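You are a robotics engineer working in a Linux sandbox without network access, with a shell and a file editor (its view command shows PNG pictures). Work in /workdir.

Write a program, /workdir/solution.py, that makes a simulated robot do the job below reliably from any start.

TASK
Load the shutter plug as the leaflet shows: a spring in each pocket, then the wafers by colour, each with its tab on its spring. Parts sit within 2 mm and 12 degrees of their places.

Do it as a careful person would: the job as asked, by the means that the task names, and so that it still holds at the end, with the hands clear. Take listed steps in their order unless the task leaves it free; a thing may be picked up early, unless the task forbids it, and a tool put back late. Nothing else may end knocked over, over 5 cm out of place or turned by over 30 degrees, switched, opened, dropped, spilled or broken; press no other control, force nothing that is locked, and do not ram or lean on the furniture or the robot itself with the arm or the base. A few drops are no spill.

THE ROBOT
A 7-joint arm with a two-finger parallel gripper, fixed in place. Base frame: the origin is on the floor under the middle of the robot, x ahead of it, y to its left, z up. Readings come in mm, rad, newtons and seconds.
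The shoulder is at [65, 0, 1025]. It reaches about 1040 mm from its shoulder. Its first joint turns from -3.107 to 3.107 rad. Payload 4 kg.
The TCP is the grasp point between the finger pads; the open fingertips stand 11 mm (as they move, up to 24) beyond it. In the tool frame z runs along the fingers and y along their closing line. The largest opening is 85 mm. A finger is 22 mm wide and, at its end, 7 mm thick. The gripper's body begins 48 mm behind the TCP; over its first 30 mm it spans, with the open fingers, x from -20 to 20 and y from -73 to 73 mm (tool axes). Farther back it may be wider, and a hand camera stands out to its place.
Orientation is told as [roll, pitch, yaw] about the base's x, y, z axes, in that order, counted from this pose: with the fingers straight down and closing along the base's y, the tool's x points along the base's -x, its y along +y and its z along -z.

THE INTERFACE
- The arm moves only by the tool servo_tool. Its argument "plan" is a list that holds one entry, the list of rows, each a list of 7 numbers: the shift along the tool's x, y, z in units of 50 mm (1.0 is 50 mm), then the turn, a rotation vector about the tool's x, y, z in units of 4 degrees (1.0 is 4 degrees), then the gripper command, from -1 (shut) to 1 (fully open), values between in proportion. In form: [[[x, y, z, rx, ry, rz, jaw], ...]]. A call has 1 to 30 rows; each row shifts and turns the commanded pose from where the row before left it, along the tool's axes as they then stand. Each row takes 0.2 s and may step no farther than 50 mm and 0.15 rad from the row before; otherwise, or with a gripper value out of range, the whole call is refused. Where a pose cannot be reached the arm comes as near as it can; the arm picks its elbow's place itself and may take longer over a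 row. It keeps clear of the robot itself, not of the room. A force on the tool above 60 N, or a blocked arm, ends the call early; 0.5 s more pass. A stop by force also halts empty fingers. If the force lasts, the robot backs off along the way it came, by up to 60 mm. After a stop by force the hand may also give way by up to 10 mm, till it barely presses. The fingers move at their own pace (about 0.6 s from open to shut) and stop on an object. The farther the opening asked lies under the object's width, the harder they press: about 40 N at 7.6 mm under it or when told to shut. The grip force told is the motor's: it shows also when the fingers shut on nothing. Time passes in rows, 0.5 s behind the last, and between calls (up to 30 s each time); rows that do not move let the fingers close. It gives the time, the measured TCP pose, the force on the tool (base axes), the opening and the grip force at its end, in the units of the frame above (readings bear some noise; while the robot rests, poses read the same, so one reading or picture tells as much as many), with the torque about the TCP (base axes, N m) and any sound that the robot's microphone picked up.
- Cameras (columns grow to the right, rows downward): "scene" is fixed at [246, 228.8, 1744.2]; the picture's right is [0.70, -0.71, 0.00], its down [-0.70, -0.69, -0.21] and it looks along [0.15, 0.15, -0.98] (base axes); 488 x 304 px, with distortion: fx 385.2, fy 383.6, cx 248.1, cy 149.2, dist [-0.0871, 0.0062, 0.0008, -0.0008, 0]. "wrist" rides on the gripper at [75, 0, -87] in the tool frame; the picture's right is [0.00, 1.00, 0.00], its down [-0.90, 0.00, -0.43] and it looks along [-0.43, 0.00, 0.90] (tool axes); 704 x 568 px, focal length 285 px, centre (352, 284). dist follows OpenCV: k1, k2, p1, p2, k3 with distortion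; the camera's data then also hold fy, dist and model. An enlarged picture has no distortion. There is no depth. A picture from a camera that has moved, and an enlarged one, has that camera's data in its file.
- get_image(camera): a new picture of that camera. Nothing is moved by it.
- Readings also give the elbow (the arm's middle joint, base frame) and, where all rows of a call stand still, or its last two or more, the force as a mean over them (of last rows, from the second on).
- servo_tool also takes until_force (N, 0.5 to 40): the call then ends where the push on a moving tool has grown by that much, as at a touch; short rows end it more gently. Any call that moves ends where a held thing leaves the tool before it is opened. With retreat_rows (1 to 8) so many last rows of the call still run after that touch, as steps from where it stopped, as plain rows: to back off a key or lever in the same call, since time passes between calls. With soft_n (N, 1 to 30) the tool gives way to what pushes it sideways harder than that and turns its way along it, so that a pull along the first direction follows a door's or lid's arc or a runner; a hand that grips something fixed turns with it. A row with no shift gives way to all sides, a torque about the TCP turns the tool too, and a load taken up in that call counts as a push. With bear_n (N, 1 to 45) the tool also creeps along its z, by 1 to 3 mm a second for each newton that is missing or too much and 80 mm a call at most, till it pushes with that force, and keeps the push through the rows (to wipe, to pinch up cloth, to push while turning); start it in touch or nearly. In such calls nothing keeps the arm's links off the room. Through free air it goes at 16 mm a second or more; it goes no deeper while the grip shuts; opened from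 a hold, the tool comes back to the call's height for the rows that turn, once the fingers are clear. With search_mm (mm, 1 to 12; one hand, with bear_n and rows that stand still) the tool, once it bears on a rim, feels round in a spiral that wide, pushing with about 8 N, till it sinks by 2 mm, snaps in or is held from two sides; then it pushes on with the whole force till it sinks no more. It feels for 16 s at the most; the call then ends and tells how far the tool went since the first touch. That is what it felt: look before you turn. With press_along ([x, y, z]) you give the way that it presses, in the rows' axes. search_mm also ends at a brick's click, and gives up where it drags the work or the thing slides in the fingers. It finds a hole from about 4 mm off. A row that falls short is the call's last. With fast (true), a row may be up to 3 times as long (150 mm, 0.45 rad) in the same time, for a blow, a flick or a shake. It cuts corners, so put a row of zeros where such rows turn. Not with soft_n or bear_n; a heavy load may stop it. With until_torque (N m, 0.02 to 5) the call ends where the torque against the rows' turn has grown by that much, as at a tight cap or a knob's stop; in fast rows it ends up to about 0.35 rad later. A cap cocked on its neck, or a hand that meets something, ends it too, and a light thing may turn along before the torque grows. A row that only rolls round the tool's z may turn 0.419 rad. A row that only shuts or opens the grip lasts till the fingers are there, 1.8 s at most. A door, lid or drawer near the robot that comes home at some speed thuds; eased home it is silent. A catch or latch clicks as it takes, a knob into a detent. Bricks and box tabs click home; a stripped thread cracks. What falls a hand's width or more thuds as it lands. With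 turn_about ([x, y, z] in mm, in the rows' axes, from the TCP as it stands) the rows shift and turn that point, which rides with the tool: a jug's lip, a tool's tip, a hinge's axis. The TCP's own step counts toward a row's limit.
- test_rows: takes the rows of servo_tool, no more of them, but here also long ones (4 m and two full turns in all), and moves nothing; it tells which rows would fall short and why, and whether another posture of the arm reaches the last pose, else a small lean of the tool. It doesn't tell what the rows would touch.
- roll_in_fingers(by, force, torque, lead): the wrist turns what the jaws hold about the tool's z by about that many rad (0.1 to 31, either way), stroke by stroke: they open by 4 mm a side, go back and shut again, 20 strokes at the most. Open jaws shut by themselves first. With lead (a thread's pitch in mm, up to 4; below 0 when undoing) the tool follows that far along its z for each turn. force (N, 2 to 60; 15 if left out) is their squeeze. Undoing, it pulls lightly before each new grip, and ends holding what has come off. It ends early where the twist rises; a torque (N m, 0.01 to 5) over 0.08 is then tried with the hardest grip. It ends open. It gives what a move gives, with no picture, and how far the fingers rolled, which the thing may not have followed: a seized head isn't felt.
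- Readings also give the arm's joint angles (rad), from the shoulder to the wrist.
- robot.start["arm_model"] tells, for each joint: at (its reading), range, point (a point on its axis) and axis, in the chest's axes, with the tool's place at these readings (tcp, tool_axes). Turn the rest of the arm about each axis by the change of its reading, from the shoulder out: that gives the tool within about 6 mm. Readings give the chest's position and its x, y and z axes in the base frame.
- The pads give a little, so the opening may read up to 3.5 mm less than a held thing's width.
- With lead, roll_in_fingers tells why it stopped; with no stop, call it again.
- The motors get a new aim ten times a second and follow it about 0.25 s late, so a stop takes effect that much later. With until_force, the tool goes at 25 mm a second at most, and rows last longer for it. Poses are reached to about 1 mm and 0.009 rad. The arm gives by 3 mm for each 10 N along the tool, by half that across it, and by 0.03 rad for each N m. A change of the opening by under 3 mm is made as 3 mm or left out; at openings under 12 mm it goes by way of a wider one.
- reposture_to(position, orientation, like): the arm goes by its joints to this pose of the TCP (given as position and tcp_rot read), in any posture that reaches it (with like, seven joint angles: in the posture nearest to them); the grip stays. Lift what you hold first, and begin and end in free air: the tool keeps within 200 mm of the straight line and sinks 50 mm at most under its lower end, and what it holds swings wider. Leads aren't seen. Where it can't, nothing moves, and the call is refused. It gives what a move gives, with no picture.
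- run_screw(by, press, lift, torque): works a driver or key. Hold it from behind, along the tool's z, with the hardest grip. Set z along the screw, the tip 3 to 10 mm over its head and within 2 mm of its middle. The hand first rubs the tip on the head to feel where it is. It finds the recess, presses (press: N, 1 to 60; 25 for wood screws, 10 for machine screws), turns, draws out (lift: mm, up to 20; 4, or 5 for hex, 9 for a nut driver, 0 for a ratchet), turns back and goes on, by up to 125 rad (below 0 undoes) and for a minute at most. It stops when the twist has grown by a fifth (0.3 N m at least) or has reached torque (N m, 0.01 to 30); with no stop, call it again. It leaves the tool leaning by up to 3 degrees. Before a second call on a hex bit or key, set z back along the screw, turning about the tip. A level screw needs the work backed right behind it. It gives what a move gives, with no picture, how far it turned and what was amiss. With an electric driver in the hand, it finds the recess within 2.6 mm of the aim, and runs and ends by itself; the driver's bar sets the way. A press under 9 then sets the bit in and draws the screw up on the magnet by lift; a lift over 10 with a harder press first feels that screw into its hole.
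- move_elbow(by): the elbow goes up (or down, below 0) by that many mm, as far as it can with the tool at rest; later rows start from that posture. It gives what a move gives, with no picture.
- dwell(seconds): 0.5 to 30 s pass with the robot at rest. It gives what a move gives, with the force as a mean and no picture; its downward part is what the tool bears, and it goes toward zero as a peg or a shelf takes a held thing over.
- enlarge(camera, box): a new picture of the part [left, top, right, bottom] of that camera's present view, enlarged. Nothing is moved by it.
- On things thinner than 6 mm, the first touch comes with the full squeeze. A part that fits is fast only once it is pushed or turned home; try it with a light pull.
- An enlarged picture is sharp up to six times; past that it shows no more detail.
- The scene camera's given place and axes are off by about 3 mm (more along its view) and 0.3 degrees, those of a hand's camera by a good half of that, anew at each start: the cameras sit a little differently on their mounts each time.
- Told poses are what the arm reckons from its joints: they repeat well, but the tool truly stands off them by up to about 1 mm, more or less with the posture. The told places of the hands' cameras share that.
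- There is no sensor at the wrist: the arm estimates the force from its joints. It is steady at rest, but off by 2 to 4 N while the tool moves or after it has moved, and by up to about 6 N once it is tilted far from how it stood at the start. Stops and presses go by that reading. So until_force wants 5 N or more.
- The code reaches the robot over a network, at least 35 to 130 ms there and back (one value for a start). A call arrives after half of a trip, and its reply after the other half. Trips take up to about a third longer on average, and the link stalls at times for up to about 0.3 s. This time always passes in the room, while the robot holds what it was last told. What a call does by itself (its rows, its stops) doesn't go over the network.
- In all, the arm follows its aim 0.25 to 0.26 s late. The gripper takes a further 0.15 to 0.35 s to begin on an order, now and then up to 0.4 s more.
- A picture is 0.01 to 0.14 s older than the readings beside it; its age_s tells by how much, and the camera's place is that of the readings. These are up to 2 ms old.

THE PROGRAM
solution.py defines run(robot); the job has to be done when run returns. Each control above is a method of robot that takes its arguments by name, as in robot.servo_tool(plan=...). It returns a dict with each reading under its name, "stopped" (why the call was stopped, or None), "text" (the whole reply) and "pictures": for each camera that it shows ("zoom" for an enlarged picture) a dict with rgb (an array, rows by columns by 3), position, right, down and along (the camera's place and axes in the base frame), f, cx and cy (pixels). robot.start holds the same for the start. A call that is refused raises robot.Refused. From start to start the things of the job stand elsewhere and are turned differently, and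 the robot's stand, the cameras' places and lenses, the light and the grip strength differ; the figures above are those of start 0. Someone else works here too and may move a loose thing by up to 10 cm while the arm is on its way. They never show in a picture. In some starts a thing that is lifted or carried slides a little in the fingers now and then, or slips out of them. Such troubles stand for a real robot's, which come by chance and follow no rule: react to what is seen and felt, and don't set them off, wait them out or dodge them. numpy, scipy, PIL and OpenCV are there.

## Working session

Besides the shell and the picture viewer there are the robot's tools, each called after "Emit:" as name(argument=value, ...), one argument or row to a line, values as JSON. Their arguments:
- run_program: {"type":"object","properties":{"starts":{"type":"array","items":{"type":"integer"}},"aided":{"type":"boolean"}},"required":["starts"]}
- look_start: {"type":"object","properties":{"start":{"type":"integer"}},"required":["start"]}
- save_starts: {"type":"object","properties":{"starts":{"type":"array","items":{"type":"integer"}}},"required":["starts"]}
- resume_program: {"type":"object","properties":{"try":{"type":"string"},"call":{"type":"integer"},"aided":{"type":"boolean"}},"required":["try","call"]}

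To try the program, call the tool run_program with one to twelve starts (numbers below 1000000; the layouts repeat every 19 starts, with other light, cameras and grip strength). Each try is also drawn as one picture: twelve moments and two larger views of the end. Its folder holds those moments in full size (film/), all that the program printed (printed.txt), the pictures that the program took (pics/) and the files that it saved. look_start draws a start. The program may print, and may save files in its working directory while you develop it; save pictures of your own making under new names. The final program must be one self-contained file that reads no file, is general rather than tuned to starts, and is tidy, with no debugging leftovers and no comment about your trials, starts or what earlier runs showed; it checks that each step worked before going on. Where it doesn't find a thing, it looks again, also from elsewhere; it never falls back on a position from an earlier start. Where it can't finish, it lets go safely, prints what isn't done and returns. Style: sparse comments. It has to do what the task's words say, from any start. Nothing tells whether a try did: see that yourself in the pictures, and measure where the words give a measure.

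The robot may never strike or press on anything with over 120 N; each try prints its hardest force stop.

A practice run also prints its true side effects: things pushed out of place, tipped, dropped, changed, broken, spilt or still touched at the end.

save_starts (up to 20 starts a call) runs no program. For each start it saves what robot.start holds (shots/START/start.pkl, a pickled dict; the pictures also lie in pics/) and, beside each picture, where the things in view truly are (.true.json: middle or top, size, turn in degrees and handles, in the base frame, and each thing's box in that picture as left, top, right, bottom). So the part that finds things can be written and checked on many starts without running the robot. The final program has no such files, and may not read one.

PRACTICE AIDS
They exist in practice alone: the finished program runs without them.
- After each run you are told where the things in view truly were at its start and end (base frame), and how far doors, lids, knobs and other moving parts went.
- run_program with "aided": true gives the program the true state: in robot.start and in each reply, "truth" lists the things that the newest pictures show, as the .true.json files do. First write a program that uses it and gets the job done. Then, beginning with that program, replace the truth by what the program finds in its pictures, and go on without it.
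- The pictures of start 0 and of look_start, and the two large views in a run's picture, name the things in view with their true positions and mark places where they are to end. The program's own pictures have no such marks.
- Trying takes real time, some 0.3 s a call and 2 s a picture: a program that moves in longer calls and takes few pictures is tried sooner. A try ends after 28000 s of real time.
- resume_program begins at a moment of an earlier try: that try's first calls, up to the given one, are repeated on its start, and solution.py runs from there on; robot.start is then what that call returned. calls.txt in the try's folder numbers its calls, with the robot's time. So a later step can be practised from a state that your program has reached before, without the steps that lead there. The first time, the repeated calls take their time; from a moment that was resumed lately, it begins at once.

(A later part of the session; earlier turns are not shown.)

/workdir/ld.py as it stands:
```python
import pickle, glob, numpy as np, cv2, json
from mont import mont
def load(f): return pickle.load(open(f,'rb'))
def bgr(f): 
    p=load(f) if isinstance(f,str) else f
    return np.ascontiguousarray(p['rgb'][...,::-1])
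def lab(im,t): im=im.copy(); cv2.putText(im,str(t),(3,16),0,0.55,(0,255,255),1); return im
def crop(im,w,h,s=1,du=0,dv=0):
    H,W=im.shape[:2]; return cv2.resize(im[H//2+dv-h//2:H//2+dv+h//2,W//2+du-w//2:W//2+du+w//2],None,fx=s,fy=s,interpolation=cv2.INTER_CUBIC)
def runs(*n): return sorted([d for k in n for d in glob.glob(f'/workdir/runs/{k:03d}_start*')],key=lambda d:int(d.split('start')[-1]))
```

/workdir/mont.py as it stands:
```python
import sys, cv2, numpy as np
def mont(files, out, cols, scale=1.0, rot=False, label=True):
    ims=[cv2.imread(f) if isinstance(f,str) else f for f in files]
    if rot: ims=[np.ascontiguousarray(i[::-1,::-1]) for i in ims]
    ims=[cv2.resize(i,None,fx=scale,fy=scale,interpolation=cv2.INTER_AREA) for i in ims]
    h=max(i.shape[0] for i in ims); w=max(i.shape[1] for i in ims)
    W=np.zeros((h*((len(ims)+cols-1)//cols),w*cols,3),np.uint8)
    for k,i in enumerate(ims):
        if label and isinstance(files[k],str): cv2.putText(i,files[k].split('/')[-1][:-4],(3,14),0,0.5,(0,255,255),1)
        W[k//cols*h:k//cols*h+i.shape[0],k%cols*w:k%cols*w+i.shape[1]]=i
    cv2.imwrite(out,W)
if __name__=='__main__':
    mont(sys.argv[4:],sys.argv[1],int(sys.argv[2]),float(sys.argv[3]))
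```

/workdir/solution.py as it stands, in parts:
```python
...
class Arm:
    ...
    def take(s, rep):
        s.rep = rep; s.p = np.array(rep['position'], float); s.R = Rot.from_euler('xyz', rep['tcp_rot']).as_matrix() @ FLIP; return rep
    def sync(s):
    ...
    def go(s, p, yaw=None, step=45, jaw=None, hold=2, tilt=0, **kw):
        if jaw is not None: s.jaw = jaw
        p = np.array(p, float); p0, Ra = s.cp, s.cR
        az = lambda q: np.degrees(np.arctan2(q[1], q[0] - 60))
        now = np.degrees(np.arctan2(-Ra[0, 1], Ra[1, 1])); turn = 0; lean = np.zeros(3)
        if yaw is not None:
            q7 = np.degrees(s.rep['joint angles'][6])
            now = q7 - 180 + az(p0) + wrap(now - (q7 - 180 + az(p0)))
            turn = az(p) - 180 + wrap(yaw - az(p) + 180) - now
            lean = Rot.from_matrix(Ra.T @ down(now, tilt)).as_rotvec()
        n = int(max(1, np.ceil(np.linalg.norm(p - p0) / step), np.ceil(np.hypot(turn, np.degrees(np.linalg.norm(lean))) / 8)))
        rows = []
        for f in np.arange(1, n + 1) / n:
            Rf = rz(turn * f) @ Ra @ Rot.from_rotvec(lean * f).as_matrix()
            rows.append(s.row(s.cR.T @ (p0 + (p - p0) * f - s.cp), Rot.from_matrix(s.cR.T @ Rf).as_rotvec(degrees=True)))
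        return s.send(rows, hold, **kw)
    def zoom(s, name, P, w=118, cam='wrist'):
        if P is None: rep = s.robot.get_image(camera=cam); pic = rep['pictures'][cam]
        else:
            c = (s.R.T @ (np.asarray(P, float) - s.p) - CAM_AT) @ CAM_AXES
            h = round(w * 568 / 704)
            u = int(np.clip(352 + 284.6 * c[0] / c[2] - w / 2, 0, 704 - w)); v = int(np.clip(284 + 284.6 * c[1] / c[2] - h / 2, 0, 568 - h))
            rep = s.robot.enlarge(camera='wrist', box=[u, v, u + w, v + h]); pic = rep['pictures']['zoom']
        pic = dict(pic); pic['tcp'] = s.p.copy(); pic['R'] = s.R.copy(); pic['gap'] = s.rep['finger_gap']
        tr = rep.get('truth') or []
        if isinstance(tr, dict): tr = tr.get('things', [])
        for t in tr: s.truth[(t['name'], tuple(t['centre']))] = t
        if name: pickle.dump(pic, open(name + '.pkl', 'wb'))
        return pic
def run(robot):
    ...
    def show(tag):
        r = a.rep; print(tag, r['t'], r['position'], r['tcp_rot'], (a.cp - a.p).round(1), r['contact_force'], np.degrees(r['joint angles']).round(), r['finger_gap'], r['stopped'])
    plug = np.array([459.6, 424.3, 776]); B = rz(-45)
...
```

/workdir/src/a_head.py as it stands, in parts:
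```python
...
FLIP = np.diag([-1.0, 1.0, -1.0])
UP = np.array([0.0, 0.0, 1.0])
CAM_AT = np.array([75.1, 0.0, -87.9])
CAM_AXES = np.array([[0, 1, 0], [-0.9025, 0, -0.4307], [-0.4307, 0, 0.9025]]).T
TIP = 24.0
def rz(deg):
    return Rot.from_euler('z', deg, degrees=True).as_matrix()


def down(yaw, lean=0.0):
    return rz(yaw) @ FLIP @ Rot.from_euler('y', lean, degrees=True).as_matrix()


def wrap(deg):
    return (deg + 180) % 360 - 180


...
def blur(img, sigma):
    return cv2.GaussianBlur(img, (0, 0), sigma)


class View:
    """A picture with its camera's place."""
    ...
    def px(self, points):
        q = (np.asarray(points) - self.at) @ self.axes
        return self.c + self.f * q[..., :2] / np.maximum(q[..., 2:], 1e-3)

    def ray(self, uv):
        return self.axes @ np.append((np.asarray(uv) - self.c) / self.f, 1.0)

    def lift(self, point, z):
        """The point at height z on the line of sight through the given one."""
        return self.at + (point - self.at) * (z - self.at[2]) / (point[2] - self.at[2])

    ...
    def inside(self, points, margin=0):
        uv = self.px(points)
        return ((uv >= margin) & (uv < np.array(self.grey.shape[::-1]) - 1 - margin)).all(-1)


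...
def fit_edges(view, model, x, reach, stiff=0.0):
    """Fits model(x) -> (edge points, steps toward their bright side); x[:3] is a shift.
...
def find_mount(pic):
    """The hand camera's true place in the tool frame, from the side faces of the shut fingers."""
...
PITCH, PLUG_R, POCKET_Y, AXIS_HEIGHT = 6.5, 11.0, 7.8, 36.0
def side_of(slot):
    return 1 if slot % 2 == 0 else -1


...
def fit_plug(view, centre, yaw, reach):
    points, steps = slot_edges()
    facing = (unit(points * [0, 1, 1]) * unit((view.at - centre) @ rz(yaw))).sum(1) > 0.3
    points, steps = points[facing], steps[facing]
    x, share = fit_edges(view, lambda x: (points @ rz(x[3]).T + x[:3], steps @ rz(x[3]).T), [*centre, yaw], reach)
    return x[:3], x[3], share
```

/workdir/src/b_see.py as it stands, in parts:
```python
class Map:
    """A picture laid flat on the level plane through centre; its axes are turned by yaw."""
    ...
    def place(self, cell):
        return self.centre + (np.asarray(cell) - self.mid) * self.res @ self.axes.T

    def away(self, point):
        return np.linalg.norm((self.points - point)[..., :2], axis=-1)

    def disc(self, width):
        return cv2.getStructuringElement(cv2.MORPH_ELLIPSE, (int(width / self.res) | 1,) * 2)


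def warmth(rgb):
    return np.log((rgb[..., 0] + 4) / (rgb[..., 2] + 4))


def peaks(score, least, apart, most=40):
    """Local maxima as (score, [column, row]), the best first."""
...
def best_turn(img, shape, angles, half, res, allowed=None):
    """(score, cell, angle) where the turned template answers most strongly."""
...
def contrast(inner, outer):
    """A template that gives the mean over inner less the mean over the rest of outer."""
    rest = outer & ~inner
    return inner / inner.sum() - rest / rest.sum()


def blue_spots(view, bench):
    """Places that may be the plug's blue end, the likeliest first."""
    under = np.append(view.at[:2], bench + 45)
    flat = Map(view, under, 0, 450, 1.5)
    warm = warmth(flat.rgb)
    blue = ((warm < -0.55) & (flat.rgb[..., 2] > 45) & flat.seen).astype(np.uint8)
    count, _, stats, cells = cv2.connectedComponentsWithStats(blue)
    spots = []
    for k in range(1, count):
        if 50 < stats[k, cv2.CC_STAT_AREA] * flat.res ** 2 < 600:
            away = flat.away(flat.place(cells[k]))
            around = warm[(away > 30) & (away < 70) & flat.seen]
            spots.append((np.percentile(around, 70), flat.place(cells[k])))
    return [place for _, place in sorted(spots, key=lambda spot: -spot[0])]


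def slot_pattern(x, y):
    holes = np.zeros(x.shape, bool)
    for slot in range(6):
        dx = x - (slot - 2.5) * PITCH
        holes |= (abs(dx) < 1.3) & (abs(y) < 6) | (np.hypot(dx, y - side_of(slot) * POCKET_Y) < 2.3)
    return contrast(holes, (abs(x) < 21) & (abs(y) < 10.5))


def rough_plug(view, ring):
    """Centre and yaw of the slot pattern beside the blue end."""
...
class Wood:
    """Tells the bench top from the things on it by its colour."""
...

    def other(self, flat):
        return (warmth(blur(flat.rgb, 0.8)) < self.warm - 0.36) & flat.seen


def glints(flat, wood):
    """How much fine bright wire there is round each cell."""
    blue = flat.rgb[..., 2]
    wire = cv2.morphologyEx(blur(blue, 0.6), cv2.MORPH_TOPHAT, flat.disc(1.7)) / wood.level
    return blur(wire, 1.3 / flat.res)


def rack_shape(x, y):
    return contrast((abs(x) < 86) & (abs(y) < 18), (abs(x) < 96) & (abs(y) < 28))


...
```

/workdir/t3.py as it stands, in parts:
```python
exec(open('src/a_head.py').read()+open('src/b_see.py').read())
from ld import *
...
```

View /tmp/a.png

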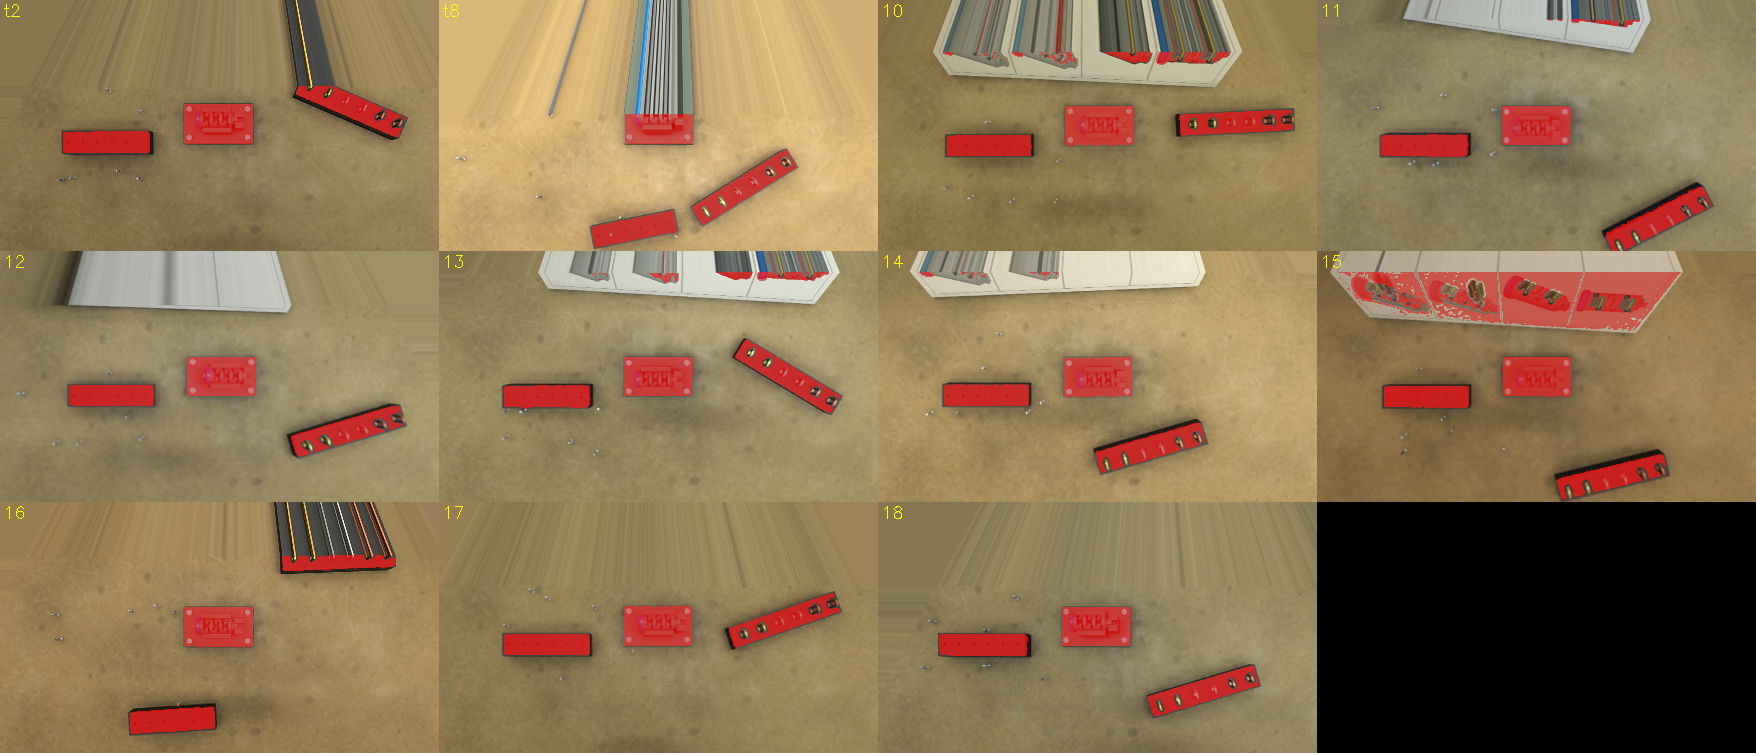

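```bash
cd /workdir; python3 - <<'EOF'
s=open('src/b_see.py').read()
a=s.index('def blue_spots'); b=s.index('def slot_pattern')
s=s[:a]+'''def blue_spots(view, bench):
    """Places that may be the plug's blue end, the nearest to the robot first."""
    flat = Map(view, np.append(view.at[:2], bench + 45), 0, 450, 1.5)
    blue = (warmth(flat.rgb) < -0.55) & (flat.rgb[..., 2] > 45) & flat.seen
    count, _, stats, cells = cv2.connectedComponentsWithStats(blue.astype(np.uint8))
    spots = [flat.place(cells[k]) for k in range(1, count) if 40 < stats[k, cv2.CC_STAT_AREA] * flat.res ** 2 < 600]
    return sorted(spots, key=np.linalg.norm)


'''+s[b:]
a=s.index('    def other(self'); b=s.index('def glints')
s=s[:a]+'''    def other(self, flat):
        rgb = blur(flat.rgb, 0.8)
        return ((warmth(rgb) < self.warm - 0.27) | (rgb.mean(2) < 0.4 * self.level)) & flat.seen

    def dark(self, flat):
        return self.other(flat) & (flat.grey < 0.85 * self.level)

    def paper(self, flat):
        return (warmth(flat.rgb) < self.warm - 0.2) & (flat.grey > 1.15 * self.level) & flat.seen


'''+s[b:]
a=s.index('def rack_shape')
s=s[:a]+'''def spring_spots(view, bench, wood):
    """(score, place) of what may be springs on the bench."""
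    middle = view.lift(view.at + view.ray(np.array(view.grey.shape[::-1]) / 2), bench + 8)
    flat = Map(view, middle, 0, 0.68 * (view.at[2] - bench) * 704 / view.f[0], 0.33)
    paper, other = wood.paper(flat), wood.other(flat)
    spots = []
    for score, cell in peaks(glints(flat, wood) * view.inside(flat.points, 8), 0.04, 10 / flat.res, 25):
        near = (flat.away(flat.place(cell)) < 35) & flat.seen
        if paper[near].mean() < 0.08 and other[near].mean() < 0.85:
            spots.append((score, flat.place(cell)))
    return spots


def ring_at(view, near, reach):
    """Centre of the coil seen end-on at the height of near, and how clearly it shows."""
    flat = Map(view, near, 0, reach + 4, 0.08)
    img = np.log(blur(flat.rgb[..., 2], 0.8) + 12)
    shape = lambda x, y: contrast(abs(np.hypot(x, y) - 1.8) < 0.27, abs(np.hypot(x, y) - 1.8) < 0.85)
    _, cell, _ = best_turn(img, shape, [0], 2.8, flat.res, flat.away(near) < reach)
    a = np.radians(np.arange(0, 360, 10))
    band = lambda *radii: np.mean([map_coordinates(img, cell[::-1, None] + r / flat.res * np.array(
        [np.sin(a), np.cos(a)]), order=1) for r in radii], axis=0)
    rise = band(1.65, 1.8, 1.95) - (band(0.9, 1.1) + band(2.4, 2.6)) / 2
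    return flat.place(cell), np.percentile(rise, 25)


def coil_at(view, near, reach, wood):
    """Centre and yaw of a spring that lies on its side, and how clearly it shows."""
    flat = Map(view, near, 0, reach + 9, 0.15)
    blue = flat.rgb[..., 2]
    wire = np.minimum(cv2.morphologyEx(blur(blue, 0.6), cv2.MORPH_TOPHAT, flat.disc(1.7)) / wood.level, 0.2)
    shape = lambda x, y: contrast((abs(x) < 5.5) & (abs(y) < 2.1), (abs(x) < 7.5) & (abs(y) < 4.1))
    score, cell, yaw = best_turn(wire, shape, range(0, 180, 3), 8.6, flat.res, flat.away(near) < reach)
    return flat.place(cell), yaw, score


RACK_HEIGHT, RACK_PITCH, WAFER_TOP = 19.0, 28.0, 34.0


def rack_shape(x, y):
    return contrast((abs(x) < 86) & (abs(y) < 18), (abs(x) < 96) & (abs(y) < 28))


def find_rack(view, near, wood):
    """Centre of the top and yaw of the long dark wafer rack, or None."""
    flat = Map(view, near, 0, 330, 2.0)
    dark = cv2.morphologyEx(wood.dark(flat).astype(np.uint8), cv2.MORPH_CLOSE, flat.disc(10)).astype(np.float32)
    _, cell, yaw = best_turn(dark, rack_shape, range(0, 180, 5), 101, flat.res)
    score, cell, yaw = best_turn(dark, rack_shape, np.arange(yaw - 4, yaw + 4.1), 101, flat.res,
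                                 flat.away(flat.place(cell)) < 15)
    x, y, _ = np.moveaxis((flat.points - flat.place(cell)) @ rz(yaw), -1, 0)
    ends = min(dark[(abs(x - end) < 6) & (abs(y) < 15)].mean() for end in (-76, 76))
    return (flat.place(cell), yaw) if score > 0.55 and ends > 0.6 else None


def metal_of(rgb, neutral):
    """Names a wafer's colour, given a grey thing's colour in the same light."""
    r, g, b = np.log((np.asarray(rgb) + 3) / (np.asarray(neutral) + 3))
    if r - b < 0.35:
        return 'steel'
    return 'copper' if r - g > 0.45 * (r - b) else 'brass'


def wafer_from_above(view, near, yaw, wood):
    """The wafer that stands in the rack near a place: (top's middle, yaw, side of its tab, metal) or None."""
    def rack_sides(x):
        points = np.array([(u, s * 18.0, 0) for u in np.arange(-14, 14.1) for s in (-1, 1)])
        return points @ rz(x[3]).T + x[:3], np.sign(points * [0, 1, 0]) @ rz(x[3]).T

    floor = near - (WAFER_TOP - RACK_HEIGHT) * UP
    x, share = fit_edges(view, rack_sides, [*floor, yaw], 60, np.array([0.01, 0.01, 3, 0.01]))
    line, yaw = x[:3], x[3]
    flat = Map(view, near, yaw, 20, 0.1)
    across = (flat.points - line) @ rz(yaw)[:, 1]
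    neutral = np.median(flat.rgb[(abs(across) < 12) & (flat.away(near) < 12)], axis=0)
    bright = np.minimum(np.linalg.norm(np.log((flat.rgb + 8) / (neutral + 8)).clip(0), axis=2), 0.8)
    shape = lambda x, y: contrast((abs(x) < 1) & (abs(y) < 7.1), (abs(x) < 2.2) & (abs(y) < 8.3))
    score, cell, turn = best_turn(bright, shape, np.arange(-4, 4.1), 9, flat.res,
                                  (abs(across) < 3) & (flat.away(near) < 10))
    centre = flat.place(cell)
    offset = (centre - line) @ rz(yaw)[:, 1]
    body = centre - np.sign(offset) * 1.4 * rz(yaw)[:, 1]
    u, v, _ = np.moveaxis((flat.points - centre) @ rz(yaw + turn), -1, 0)
    top = flat.rgb[(abs(u) < 0.7) & (abs(v) < 6.5)]
    top = top[np.argsort(top.max(1))[:len(top) // 2]]
    info = dict(share=share, score=score, offset=offset, turn=turn, rgb=np.median(top, axis=0), neutral=neutral)
    return body, yaw, int(np.sign(offset)), metal_of(np.median(top, axis=0), neutral), info
'''
open('src/b_see.py','w').write(s)
EOF
cat > src/c_arm.py <<'EOF'


def azimuth(point):
    return np.degrees(np.arctan2(point[1], point[0] - 60))


def jaw_for(gap):
    return gap / 42.5 - 1


class Arm:
    """Moves the tool, keeps track of the commanded pose and takes pictures."""

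    def __init__(self, robot):
        self.robot, self.mount, self.jaw = robot, CAM_AT, 1.0
        self.read(robot.start, sync=True)

    def read(self, reply, sync=False):
        self.reply, self.gap = reply, reply['finger_gap']
        self.p = np.array(reply['position'], float)
        self.R = Rot.from_euler('xyz', reply['tcp_rot']).as_matrix() @ FLIP
        if sync or reply['stopped']:
            self.aim_p, self.aim_R = self.p.copy(), self.R.copy()

    def at(self, offset):
        return self.p + self.R @ np.asarray(offset, float)

    def row(self, shift=(0, 0, 0), turn=(0, 0, 0)):
        shift, turn = np.round(shift, 1), np.round(turn, 1)
        self.aim_p = self.aim_p + self.aim_R @ shift
        self.aim_R = self.aim_R @ Rot.from_rotvec(turn, degrees=True).as_matrix()
        return [float(v) for v in (*(shift / 50), *(turn / 4), self.jaw)]

    def send(self, rows, hold=2, **options):
        """Runs the rows; False if the call was stopped."""
        rows = rows + [self.row()] * hold
        for k in range(0, len(rows), 30):
            self.read(self.robot.servo_tool(plan=[rows[k:k + 30]], **options))
            if self.reply['stopped']:
                return False
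        return True

    def path(self, p, yaw, lean, step):
        p0, R0 = self.aim_p, self.aim_R
        turn, tilt = 0.0, np.zeros(3)
        if yaw is not None:
            # Turn the way round that keeps the last joint in its range.
            wrist = np.degrees(self.reply['joint angles'][6]) - 180 + azimuth(p0)
            now = wrist + wrap(np.degrees(np.arctan2(-R0[0, 1], R0[1, 1])) - wrist)
            turn = azimuth(p) - 180 + wrap(yaw - azimuth(p) + 180) - now
            tilt = Rot.from_matrix(R0.T @ down(now, lean)).as_rotvec(degrees=True)
        count = int(np.ceil(max(1, np.linalg.norm(p - p0) / step, np.hypot(turn, np.linalg.norm(tilt)) / 8)))
        rows = []
        for f in np.arange(1, count + 1) / count:
            R = rz(turn * f) @ R0 @ Rot.from_rotvec(tilt * f, degrees=True).as_matrix()
            rows.append(self.row(self.aim_R.T @ (p0 + (p - p0) * f - self.aim_p),
                                 Rot.from_matrix(self.aim_R.T @ R).as_rotvec(degrees=True)))
        return rows

    def go(self, p, yaw=None, lean=0.0, step=45, hold=2):
        """A straight move through free air; True once the tool is there."""
        p = np.asarray(p, float)
        for _ in range(3):
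            if not self.send(self.path(p, yaw, lean, step), hold):
                return False
            off = self.R.T @ (self.p - self.aim_p)
            twist = Rot.from_matrix(self.aim_R.T @ self.R).as_rotvec()
            if np.linalg.norm(off) > 4 or np.linalg.norm(twist) > 0.03:
                self.send([], 4)
                if np.linalg.norm(self.p - self.aim_p) > 4:
                    self.resync()
                    return False
                continue
            self.aim_p = self.aim_p + self.R @ (off - off.clip(-0.5, 0.5))
            self.aim_R = self.aim_R @ Rot.from_rotvec(twist - twist.clip(-0.0045, 0.0045)).as_matrix()
            if np.linalg.norm(self.p - p) < 1.6:
                return True
        return False

    def resync(self):
        """Takes the commanded pose back to where the tool is."""
        self.send(self.path(self.p, None, 0, 45))

    def shift(self, x, y, z, step=3, hold=2):
        """A slow move by whole millimetres along the tool's axes; gives how far it fell short."""
        before, way = self.p, np.array([x, y, z], float)
        count = int(np.ceil(abs(way).max() / step))
        marks = np.round(way * np.arange(count + 1)[:, None] / count)
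        self.send([self.row(d) for d in np.diff(marks, axis=0)], hold)
        return way - self.R.T @ (self.p - before)

    def align(self, offset, goal):
        """Brings a point of the tool to the goal, level with it to a tenth of a millimetre.

        The motors take whole millimetres, so the rest is made by a short rise with the tool tilted.
        """
        before = self.p
        self.send([self.row((0.5, 0.5, 0.5))], 3)
        rows = [self.row(np.where(self.R.T @ (self.p - before) > 0.5, 0.2, -0.2))]
        for _ in range(3):
            miss = self.R.T @ (goal - self.at(offset))
            if not rows and abs(miss[:2]).max() < 0.25 and abs(miss[2]) < 0.75:
                break
            whole = np.round(miss)
            tilt = np.round(2 * np.degrees((miss - whole)[:2] / 10)) / 2
            turn = np.array([tilt[1], -tilt[0], 0])
            rows += [self.row((0, 0, -4)), self.row(turn=turn), self.row((0, 0, -10)), self.row(turn=-turn),
                     self.row(whole * [1, 1, 0]), self.row((0, 0, 10)), self.row((0, 0, 4 + whole[2]))]
            if not self.send(rows, 3):
                return False
            rows = []
        self.aim_p = self.p.copy()
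        return True

    def grip(self, gap):
        self.jaw = jaw_for(gap)
        self.send([], 6)

    def look(self, point=None, width=118):
        """A picture from the hand camera; with a point, enlarged round it."""
        if point is None:
            pic = self.robot.get_image(camera='wrist')['pictures']['wrist']
        else:
            pic = self.zoom(self.R.T @ (point - self.p), width)
        return View(pic, self.at(self.mount), self.R @ CAM_AXES)

    def zoom(self, offset, width):
        wide = self.robot.start['pictures']['wrist']
        size = np.array(wide['rgb'].shape[1::-1])
        box = np.round(width * size / size[0])
        corner = np.clip(np.round(View(wide, self.mount, CAM_AXES).px(offset) - box / 2), 0, size - box)
        reply = self.robot.enlarge(camera='wrist', box=[int(v) for v in (*corner, *(corner + box))])
        return reply['pictures']['zoom']
EOF
cat > src/x_test.py <<'EOF'


SPRING_AT = np.array([7.5, 0, TIP + 6.5])
WAFER_AT = np.array([6.0, 0, TIP - 5])
CODE = ('copper', 'brass', 'steel', 'steel', 'copper', 'brass')
def run(robot):
    a = Arm(robot)
    aim = robot.start['pictures']['scene']; spot = aim['position'] + aim['along'] * (740 - aim['position'][2]) / aim['along'][2]
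    if abs(a.reply['joint angles'][2]) > 0.6:
        a.read(robot.reposture_to(position=[380, 300, 1040], orientation=[0, 0, -1.57], like=[0.75, 0.3, 0, 1.5, 0, 1.35, 0.8]), True)
    a.jaw = -1
    a.go([*spot[:2], 1040], -135)
    tag('fing'); a.mount, share, _ = find_mount(a.zoom([11, 0, 10], 118)); print('mount', a.mount, share)
    a.grip(85); tag('over'); over = a.look()
    for ring in blue_spots(over, 740):
        v = a.look(ring); c, yaw = rough_plug(v, ring); c, yaw, share = fit_plug(v, c, yaw, 12); print('plug', c, yaw, share)
        if share > 0.6: break
    f = Map(over, c - 36 * UP, yaw, (200, 100), 1.5); wood = Wood(f.rgb[f.seen])
    def above(P, z, y):
        if a.p[2] < 830: a.go([*a.p[:2], 830])
        a.go(np.append(P[:2], z) - down(y) @ a.mount, y)
    def plugfit(y):
        cs = []
        for h in (36, 24):
            a.go(c + (24 + h) * UP - down(y) @ [10, 0, 0], y, hold=3); tag('plug')
            cs.append(fit_plug(a.look(c + 10 * UP), c, yaw, 45)); print('fit', cs[-1])
        return np.mean([k[0] for k in cs], 0), np.mean([k[1] for k in cs])
    a.go(c + 120 * UP, yaw); c, yaw = plugfit(yaw); bench = c[2] - 36; B = rz(yaw); a.go(a.p + 60 * UP)
    spots = []
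    for x, y in ((-100, 20), (-260, 20), (-260, -100), (-100, -100)):
        P = c + B @ [x, y, -36]; above(P, bench + 250, yaw - 90); tag('tile'); spots += spring_spots(a.look(P, 264), bench, wood)
    spots = [(s, p) for s, p in spots if not (abs((p - c) @ B)[:2] < [54, 36]).all()]
    keep = []
    for s, p in sorted(spots, key=lambda k: -k[0]):
        if all(np.linalg.norm(p - q) > 10 for q in keep): keep.append(p); print('spot', round(s, 2), (p - c) @ B)
    for slot in (0, 2, 4, 1, 3, 5):
        if not keep: break
        P = keep.pop(0); a.jaw = jaw_for(14)
        above(P, bench + 168, yaw); tag('spring'); v = a.look(P); P, clear = ring_at(v, np.append(P[:2], bench + 10.2), 6); print('ring', P, clear, coil_at(v, np.append(P[:2], bench + 2), 6, wood))
        tag('wide'); a.look()
        foot = np.append(P[:2], bench)
        a.go(foot + 50 * UP - a.R @ SPRING_AT); a.go(foot + 16 * UP - a.R @ SPRING_AT); a.align(SPRING_AT, foot + 16 * UP); print('down', a.shift(0, 0, 16, 4))
        held = a.R.T @ (foot - a.p); a.grip(0); print('held', held, a.gap); held[1] = 0
        tag('held0'); a.look(a.at(held))
        a.shift(0, 0, -12, 4, 0); a.go(a.aim_p + 50 * UP); print('lifted', a.gap, a.reply['stopped']); tag('held1'); a.look(a.at(held))
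        if a.gap < 3: continue
        s = side_of(slot); goal = c + B @ [(slot - 2.5) * PITCH, s * (POCKET_Y + 1.7), 13.9]
        a.go(goal + 12 * UP - down(yaw) @ held, yaw); a.go(goal - a.R @ held); a.align(held, goal); tag('held2'); a.look(a.at(held))
        print('slot', slot, 'at', (a.at(held) - c) @ B, a.gap)
        for d in ((0, 0, 6), (0, -2 * s, 0), (0, 0, 3)): print('   ', d, a.shift(*d, 2), (a.at(held) - c) @ B, a.reply['contact_force'])
        a.grip(14); a.shift(0, 0, -20, 5, 0)
        above(c, c[2] + 145, yaw); tag('check'); v = a.look(c + 9 * UP); P, clear = ring_at(v, c + B @ [(slot - 2.5) * PITCH, s * POCKET_Y, 8.5], 2); print('   in pocket', (P - c) @ B, clear)
    a.jaw = 1; a.go(c + 100 * UP, yaw - 90); a.go(c + 55 * UP - a.R @ [10, 0, 0], hold=3); tag('plug'); fit = fit_plug(a.look(c + 10 * UP), c, yaw, 30); print('fit', fit); c = fit[0]
    rack = find_rack(over, c - 17 * UP, wood); print('rack', rack)
    if rack is None: return
    rc, ry = rack; ry = yaw + (ry - yaw + 90) % 180 - 90
    for slot, k in enumerate((4, 0, 2, 3, 5, 1)):
        a.jaw = jaw_for(14); P = rc + rz(ry) @ [(k - 2.5) * RACK_PITCH, 0, 15]; y = ry - 90 * side_of(slot)
        above(P, bench + 180, y); tag('wafer'); P, ry2, tab, metal, info = wafer_from_above(a.look(P), P, ry, wood); print('wafer', P, ry2, tab, metal, info)
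        y = ry2 - 90 * side_of(slot)
        a.go(P + 30 * UP - down(y) @ WAFER_AT, y); a.go(P + 10 * UP - a.R @ WAFER_AT); a.align(WAFER_AT, P + 10 * UP); tag('pre'); a.look(P - 4 * UP); print('down', a.shift(0, 0, 10, 4))
        held = a.R.T @ (P - 22 * UP - a.p); a.grip(0); print('held', held, a.gap); held[1] = 0
        tag('wheld0'); a.look(a.at(held))
        a.shift(0, 0, -12, 3, 0); a.go(a.aim_p + 40 * UP); print('lifted', a.gap, a.reply['stopped']); tag('wheld1'); a.look(a.at(held))
        if a.gap < 1: continue
        goal = c + B @ [(slot - 2.5) * PITCH, 0, 13.5]
        a.go(goal + 20 * UP - down(yaw - 90) @ held, yaw - 90); a.go(goal - a.R @ held); a.align(held, goal); tag('wheld2'); a.look(a.at(held))
        print('slot', slot, 'at', (a.at(held) - c) @ B, a.gap)
        for d in (4, 3, 3, 3, 3):
            short = a.shift(0, 0, d, 2); print('   ', d, short, (a.at(held) - c) @ B, a.reply['contact_force'])
            if short[2] > 2: break
        a.grip(14); a.shift(0, 0, -20, 5, 0)
        above(c, c[2] + 145, yaw - 90); tag('wcheck'); a.look(c + 9 * UP)
    a.jaw = 1; a.go(c + 70 * UP - down(yaw) @ [10, 0, 0], yaw); tag('end'); a.look(c + 9 * UP); a.go(a.p + 100 * UP)
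EOF
cat > src/z_dev.py <<'EOF'


import sys, pickle, traceback, time
_tag = ['v']; _n = [0]
def tag(t): _tag[0] = t
_zoom, _look, _run = Arm.zoom, Arm.look, run
def _look2(self, *a, **k):
    v = _look(self, *a, **k); _n[0] += 1
    name = _tag[0] if _tag[0] != 'v' else sys._getframe(1).f_code.co_name; _tag[0] = 'v'
    name = f'v{_n[0]:03d}_{name}'
    cv2.imwrite(name + '.png', v.rgb[..., ::-1].astype(np.uint8))
    pickle.dump(dict(f=v.f[0], cx=v.c[0] + .5, cy=v.c[1] + .5, at=v.at, axes=v.axes, p=self.p, R=self.R, mount=self.mount, gap=self.gap), open(name + '.pkl', 'wb'))
    print(f'      [{name} t={self.reply["t"]}]')
    return v
Arm.look = _look2
_read = Arm.read
def _read2(self, reply, sync=False):
    _read(self, reply, sync)
    if reply['stopped']: print('   STOP', reply['t'], reply['stopped'], reply['position'], reply['finger_gap'])
Arm.read = _read2
def run(robot):
    out = sys.stdout; sys.stdout = open('log.txt', 'w', buffering=1); np.set_printoptions(suppress=True, precision=2, linewidth=200, legacy='1.25')
    t0 = time.time()
    try: _run(robot)
    except Exception: traceback.print_exc(file=sys.stdout); out.write('CRASH\n')
    print('real time', time.time() - t0); sys.stdout = out
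EOF
cat src/a_head.py src/b_see.py src/c_arm.py src/x_test.py src/z_dev.py > solution.py; python3 -c "import numpy; print(numpy.__version__)"; python3 -m py_compile solution.py
```

```text
2.3.5
```

Emit:
run_program(
  starts=[10],
)

```text
start 10: the program ran to its end; ended at 504 s after 325 calls; force stops 0; side effects: none; picture: runs/019_start10/film.png
truly, at the start (base frame, mm): brass wafer middle [593.0, 293.0, 763.0], turned -42.0 degrees; spring holder middle [354.0, 488.0, 750.0], turned -45.0 degrees
truly, at the end (base frame, mm): copper wafer middle [460.0, 366.0, 745.0], turned -131.0 degrees; wafer spring middle [474.0, 353.0, 753.0], turned 24.0 degrees; brass wafer middle [476.0, 342.0, 754.0], turned 155.0 degrees; steel wafer middle [464.0, 342.0, 764.0], turned 159.0 degrees; steel wafer middle [418.0, 316.0, 747.0], turned -45.0 degrees; copper wafer middle [671.0, 213.0, 763.0], turned -45.0 degrees; brass wafer middle [593.0, 292.0, 763.0], turned -45.0 degrees; shutter plug middle [462.0, 350.0, 752.0], turned -25.0 degrees; leaflet middle [597.0, 523.0, 873.0], turned -48.0 degrees; spring holder middle [352.0, 487.0, 750.0], turned -45.0 degrees; wafer holder middle [641.0, 242.0, 749.0], turned -45.0 degrees
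```

```bash
cd /workdir; grep -v '^      \[' runs/019_start10/log.txt | sed 's/array//g' | cut -c1-230
```

```text
mount [ 75.9   -0.15 -89.72] 0.9096385542168675
plug [496.31 386.49 775.24] -44.81871696220855 1.0
fit (([494.91, 388.83, 776.94]), -44.84637958890133, 0.9644808743169399)
fit (([494.92, 388.97, 777.01]), -44.72643979675533, 0.9043715846994536)
spot 0.27 [-241.61  -95.18  -28.  ]
spot 0.26 [-201.53 -111.2   -28.  ]
spot 0.23 [-172.4     6.68  -28.  ]
spot 0.23 [ -68.58 -118.11  -28.  ]
spot 0.2 [-63.44 -53.49 -28.  ]
spot 0.17 [-137.88 -117.61  -28.  ]
ring [256.23 492.11 751.17] 0.7239972 (([256.08, 489.56, 742.97]), 90, 0.037715040147304535)
down [-0.18 -0.35 -0.1 ]
held [ 7.49 -0.16 30.84] 4.0
lifted 4.0 None
slot 0 at [-16.14   9.56  14.26] 4.0
    (0, 0, 6) [-0.02  0.01 -0.4 ] [-16.14   9.56   7.86] [0.8, 1.8, 2.8]
    (0, -2, 0) [ 0.21 -0.23  0.3 ] [-15.94   7.79   8.16] [1.1, 1.2, 1.7]
    (0, 0, 3) [-0.15 -0.14  0.3 ] [-16.08   7.93   5.46] [0.9, 1.0, 0.6]
   in pocket [-16.42   7.52   8.5 ] 0.64345074
ring [272.27 453.07 751.17] 0.87289584 (([275.42, 453.07, 742.97]), 0, 0.03853166848421097)
down [-0.07 -0.39  0.3 ]
held [ 7.29 -0.45 30.93] 4.0
lifted 4.0 None
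slot 2 at [-3.29  9.32 13.61] 4.0
    (0, 0, 6) [ 0.23 -0.22 -0.2 ] [-3.08  9.53  7.41] [0.7, 2.1, 1.0]
    (0, -2, 0) [-0.29 -0.3   0.3 ] [-3.37  7.83  7.71] [1.8, 2.0, 0.2]
    (0, 0, 3) [ 0.08  0.06 -0.6 ] [-3.3   7.76  4.11] [0.3, 1.7, 2.0]
   in pocket [-2.97  7.4   8.5 ] 0.6614921
ring [374.95 517.41 751.17] 0.75933415 (([372.55, 519.66, 742.97]), 135, 0.04018181934952736)
down [-0.01 -0.   -0.5 ]
held [ 7.76 -0.34 30.39] 4.0
lifted 4.0 None
slot 4 at [ 9.75  9.47 14.27] 4.0
    (0, 0, 6) [-0.04  0.07 -0.7 ] [9.67 9.4  7.57] [1.1, 0.6, 0.8]
    (0, -2, 0) [ 0.2  -0.09  0.4 ] [9.88 7.49 7.97] [0.9, 1.8, 1.6]
    (0, 0, 3) [-0.06 -0.35  0.3 ] [9.81 7.84 5.27] [1.1, 3.3, 1.4]
   in pocket [9.69 7.86 8.5 ] 0.6737417
ring [362.48 354.11 751.17] 0.9930046 (([359.33, 354.11, 742.97]), 0, 0.03858208283782005)
down [-0.32  0.18 -0.6 ]
held [ 7.38  0.28 30.24] 4.0
lifted 4.0 None
slot 1 at [-9.75 -9.6  14.2 ] 4.0
    (0, 0, 6) [ 0.08 -0.49 -0.4 ] [-9.68 -9.11  7.8 ] [0.8, 2.0, 1.3]
    (0, 2, 0) [-0.14  0.73  0.3 ] [-9.81 -7.84  8.1 ] [-0.3, 2.2, 0.5]
    (0, 0, 3) [-0.06 -0.35 -0.2 ] [-9.88 -7.48  4.9 ] [0.2, 1.7, -0.2]
   in pocket [-9.75 -7.57  8.5 ] -0.02619028
ring [410.05 395.95 751.17] 0.9069842 (([406.6 , 395.95, 742.97]), 0, 0.03694121539592743)
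down [-0.03  0.28  0.  ]
held [ 7.55  0.51 29.81] 4.0
lifted 4.0 None
slot 3 at [ 3.42 -9.38 13.8 ] 4.0
    (0, 0, 6) [-0.15  0.44  0.  ] [ 3.28 -9.8   7.8 ] [0.6, 2.7, 0.8]
    (0, 2, 0) [ 0.   -0.26 -0.2 ] [ 3.29 -7.54  7.6 ] [-0.5, 3.3, 2.1]
    (0, 0, 3) [-0.15  0.    1.  ] [ 3.15 -7.54  5.6 ] [-1.0, 3.4, 2.6]
   in pocket [ 3.93 -7.8   8.5 ] 0.44468272
ring [314.68 403.44 751.17] 0.73099536 (([317.83, 403.44, 742.97]), 0, 0.038091111928224564)
down [ 0.04  0.01 -0.3 ]
held [ 8.02  0.13 30.71] 4.0
lifted 4.0 None
slot 5 at [16.6  -9.99 14.4 ] 4.0
    (0, 0, 6) [-0.15 -0.28 -0.5 ] [16.46 -9.7   7.9 ] [-0.1, 1.6, 0.9]
    (0, 2, 0) [ 0.   -0.26  0.2 ] [16.47 -7.44  8.1 ] [-0.2, 1.3, -0.4]
    (0, 0, 3) [-0.01  0.   -0.2 ] [16.47 -7.46  4.9 ] [-0.7, 2.2, 1.0]
   in pocket [16.42 -7.97  8.5 ] 0.18345463
fit (([495.22, 388.33, 776.91]), -44.81994257104169, 0.834920634920635)
rack (([643.22, 246.33, 759.91]), 137.0)
wafer [647.03 223.18 774.91] -54.48197865647356 -1 steel {'share': 0.0, 'score': 0.0, 'offset': -37.414533417847814, 'turn': -4.0, 'rgb': ([63.98, 64.42, 57.84], dtype=float32), 'neutral': ([70.48, 70.41, 63.16], dtype=float32)}
down [-0.21  0.48 -0.1 ]
held [ 5.75  0.37 40.59] 0.0
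lifted 0.0 None
wafer [565.05 288.94 774.91] -32.16060335288215 -1 brass {'share': 0.0, 'score': 0.0, 'offset': -4.488853165973482, 'turn': -4.0, 'rgb': ([114.  ,  98.53,  63.  ], dtype=float32), 'neutral': ([64.28, 64.64, 57.99], dtype=float32)}
down [ 0.31  0.15 -0.  ]
held [ 6.88 -0.2  40.47] 0.0
lifted 0.0 None
wafer [639.9  260.32 774.91] -52.42397150426072 -1 steel {'share': 0.0, 'score': 0.3113754689693451, 'offset': -2.9362393311728923, 'turn': 4.0, 'rgb': ([80.71, 81.14, 73.26], dtype=float32), 'neutral': ([75.77, 76.27, 68.66], dty
down [ 0.26 -0.2  -0.1 ]
held [ 6.42 -0.06 41.29] 2.0
lifted 2.0 None
slot 2 at [-3.09 -0.11 13.8 ] 2.0
    4 [-0.35 -0.06  0.9 ] [-3.01  0.25 10.7 ] [0.8, 4.2, 2.4]
    3 [-0.21 -0.07  2.5 ] [-3.02  0.54 10.21] [-0.1, 3.3, 7.7]
wafer [652.29 234.19 774.91] -42.6752905255181 -1 steel {'share': 0.0, 'score': 0.5877866744995117, 'offset': -1.1519884098352358, 'turn': -4.0, 'rgb': ([107.94, 111.37,  99.04], dtype=float32), 'neutral': ([65.77, 66.26, 59.46], 
down [ 0.45  0.34 -0.3 ]
held [ 6.27  0.73 40.57] 2.0
lifted 2.0 None
slot 3 at [ 3.47 -0.07 13.22] 2.0
    4 [-0.    0.17 -0.3 ] [ 3.33 -0.07  8.92] [0.6, 1.5, 2.2]
    3 [-0.28 -0.14  2.6 ] [3.4  0.3  8.53] [0.3, 0.3, 4.9]
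wafer [691.68 193.61 774.91] -43.0 -1 copper {'share': 0.0, 'score': 0.6577249765396118, 'offset': -2.9785446060142786, 'turn': -3.0, 'rgb': ([157.81,  80.94,  39.31], dtype=float32), 'neutral': ([76.49, 76.88, 69.  ], dtype=float
down [-0.33 -0.06  0.2 ]
held [ 5.23 -0.27 40.8 ] 2.0
lifted 2.0 None
slot 4 at [10.17  0.46 13.7 ] 2.0
    4 [-0.28  0.01  0.1 ] [10.17  0.75  9.8 ] [-0.9, 1.6, 0.4]
    3 [0.64 0.08 1.4 ] [10.1   0.19  8.21] [-0.4, 1.5, 2.7]
    3 [-0.71 -0.    2.8 ] [10.1   0.98  8.02] [-0.4, 0.8, 6.5]
wafer [610.64 270.82 774.91] -43.30367395006083 1 brass {'share': 0.3103448275862069, 'score': 0.697914719581604, 'offset': 0.5273034048582239, 'turn': -2.0, 'rgb': ([127.2 ,  98.5 ,  32.44], dtype=float32), 'neutral': ([57.91, 58
down [ 0.27  0.27 -0.7 ]
held [ 6.47  0.14 40.19] 2.0
lifted 2.0 None
slot 5 at [16.06  0.22 14.  ] 2.0
    4 [-0.21  0.48 -0.4 ] [15.57  0.44  9.6 ] [0.2, 0.2, 1.4]
    3 [0.85 0.14 0.1 ] [15.42 -0.41  6.7 ] [0.6, 0.7, 0.8]
    3 [-0.21 -0.08 -0.5 ] [15.5 -0.2  3.2] [-0.1, 1.7, 0.2]
    3 [-0.42 -0.29  0.7 ] [15.78  0.22  0.9 ] [-0.7, 1.5, 2.1]
    3 [-0.35 -0.22  1.4 ] [15.99  0.66 -0.69] [-0.4, 1.3, 4.0]
real time 293.4255266189575
```

```bash
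cd /workdir; cat > dv.py <<'EOF'
import sys
from ld import *
def view(f):
    import importlib
    d=load(f[:-4]+'.pkl'); d['rgb']=cv2.imread(f[:-4]+'.png')[...,::-1]; return d
if __name__=='__main__':
    # run pattern cols w h scale
    r,pat,cols,w,h,s=sys.argv[1:7]; fs=sorted(f for p in pat.split(',') for f in glob.glob(f'/workdir/runs/{r}/v*_{p}.png'))
    a,b=(int(sys.argv[7]),int(sys.argv[8])) if len(sys.argv)>7 else (0,999)
    fs=[f for f in fs if a<=int(f.split('/')[-1][1:4])<=b]
    mont([lab(crop(cv2.imread(f),int(w),int(h),float(s)),f.split('/')[-2].split('start')[1]+':'+f.split('/')[-1][1:-4][:12]) for f in fs],'/tmp/a.png',int(cols))
EOF
python3 dv.py 019_start10 check,wcheck,end 4 520 400 0.85
```

```text
(no output)
```

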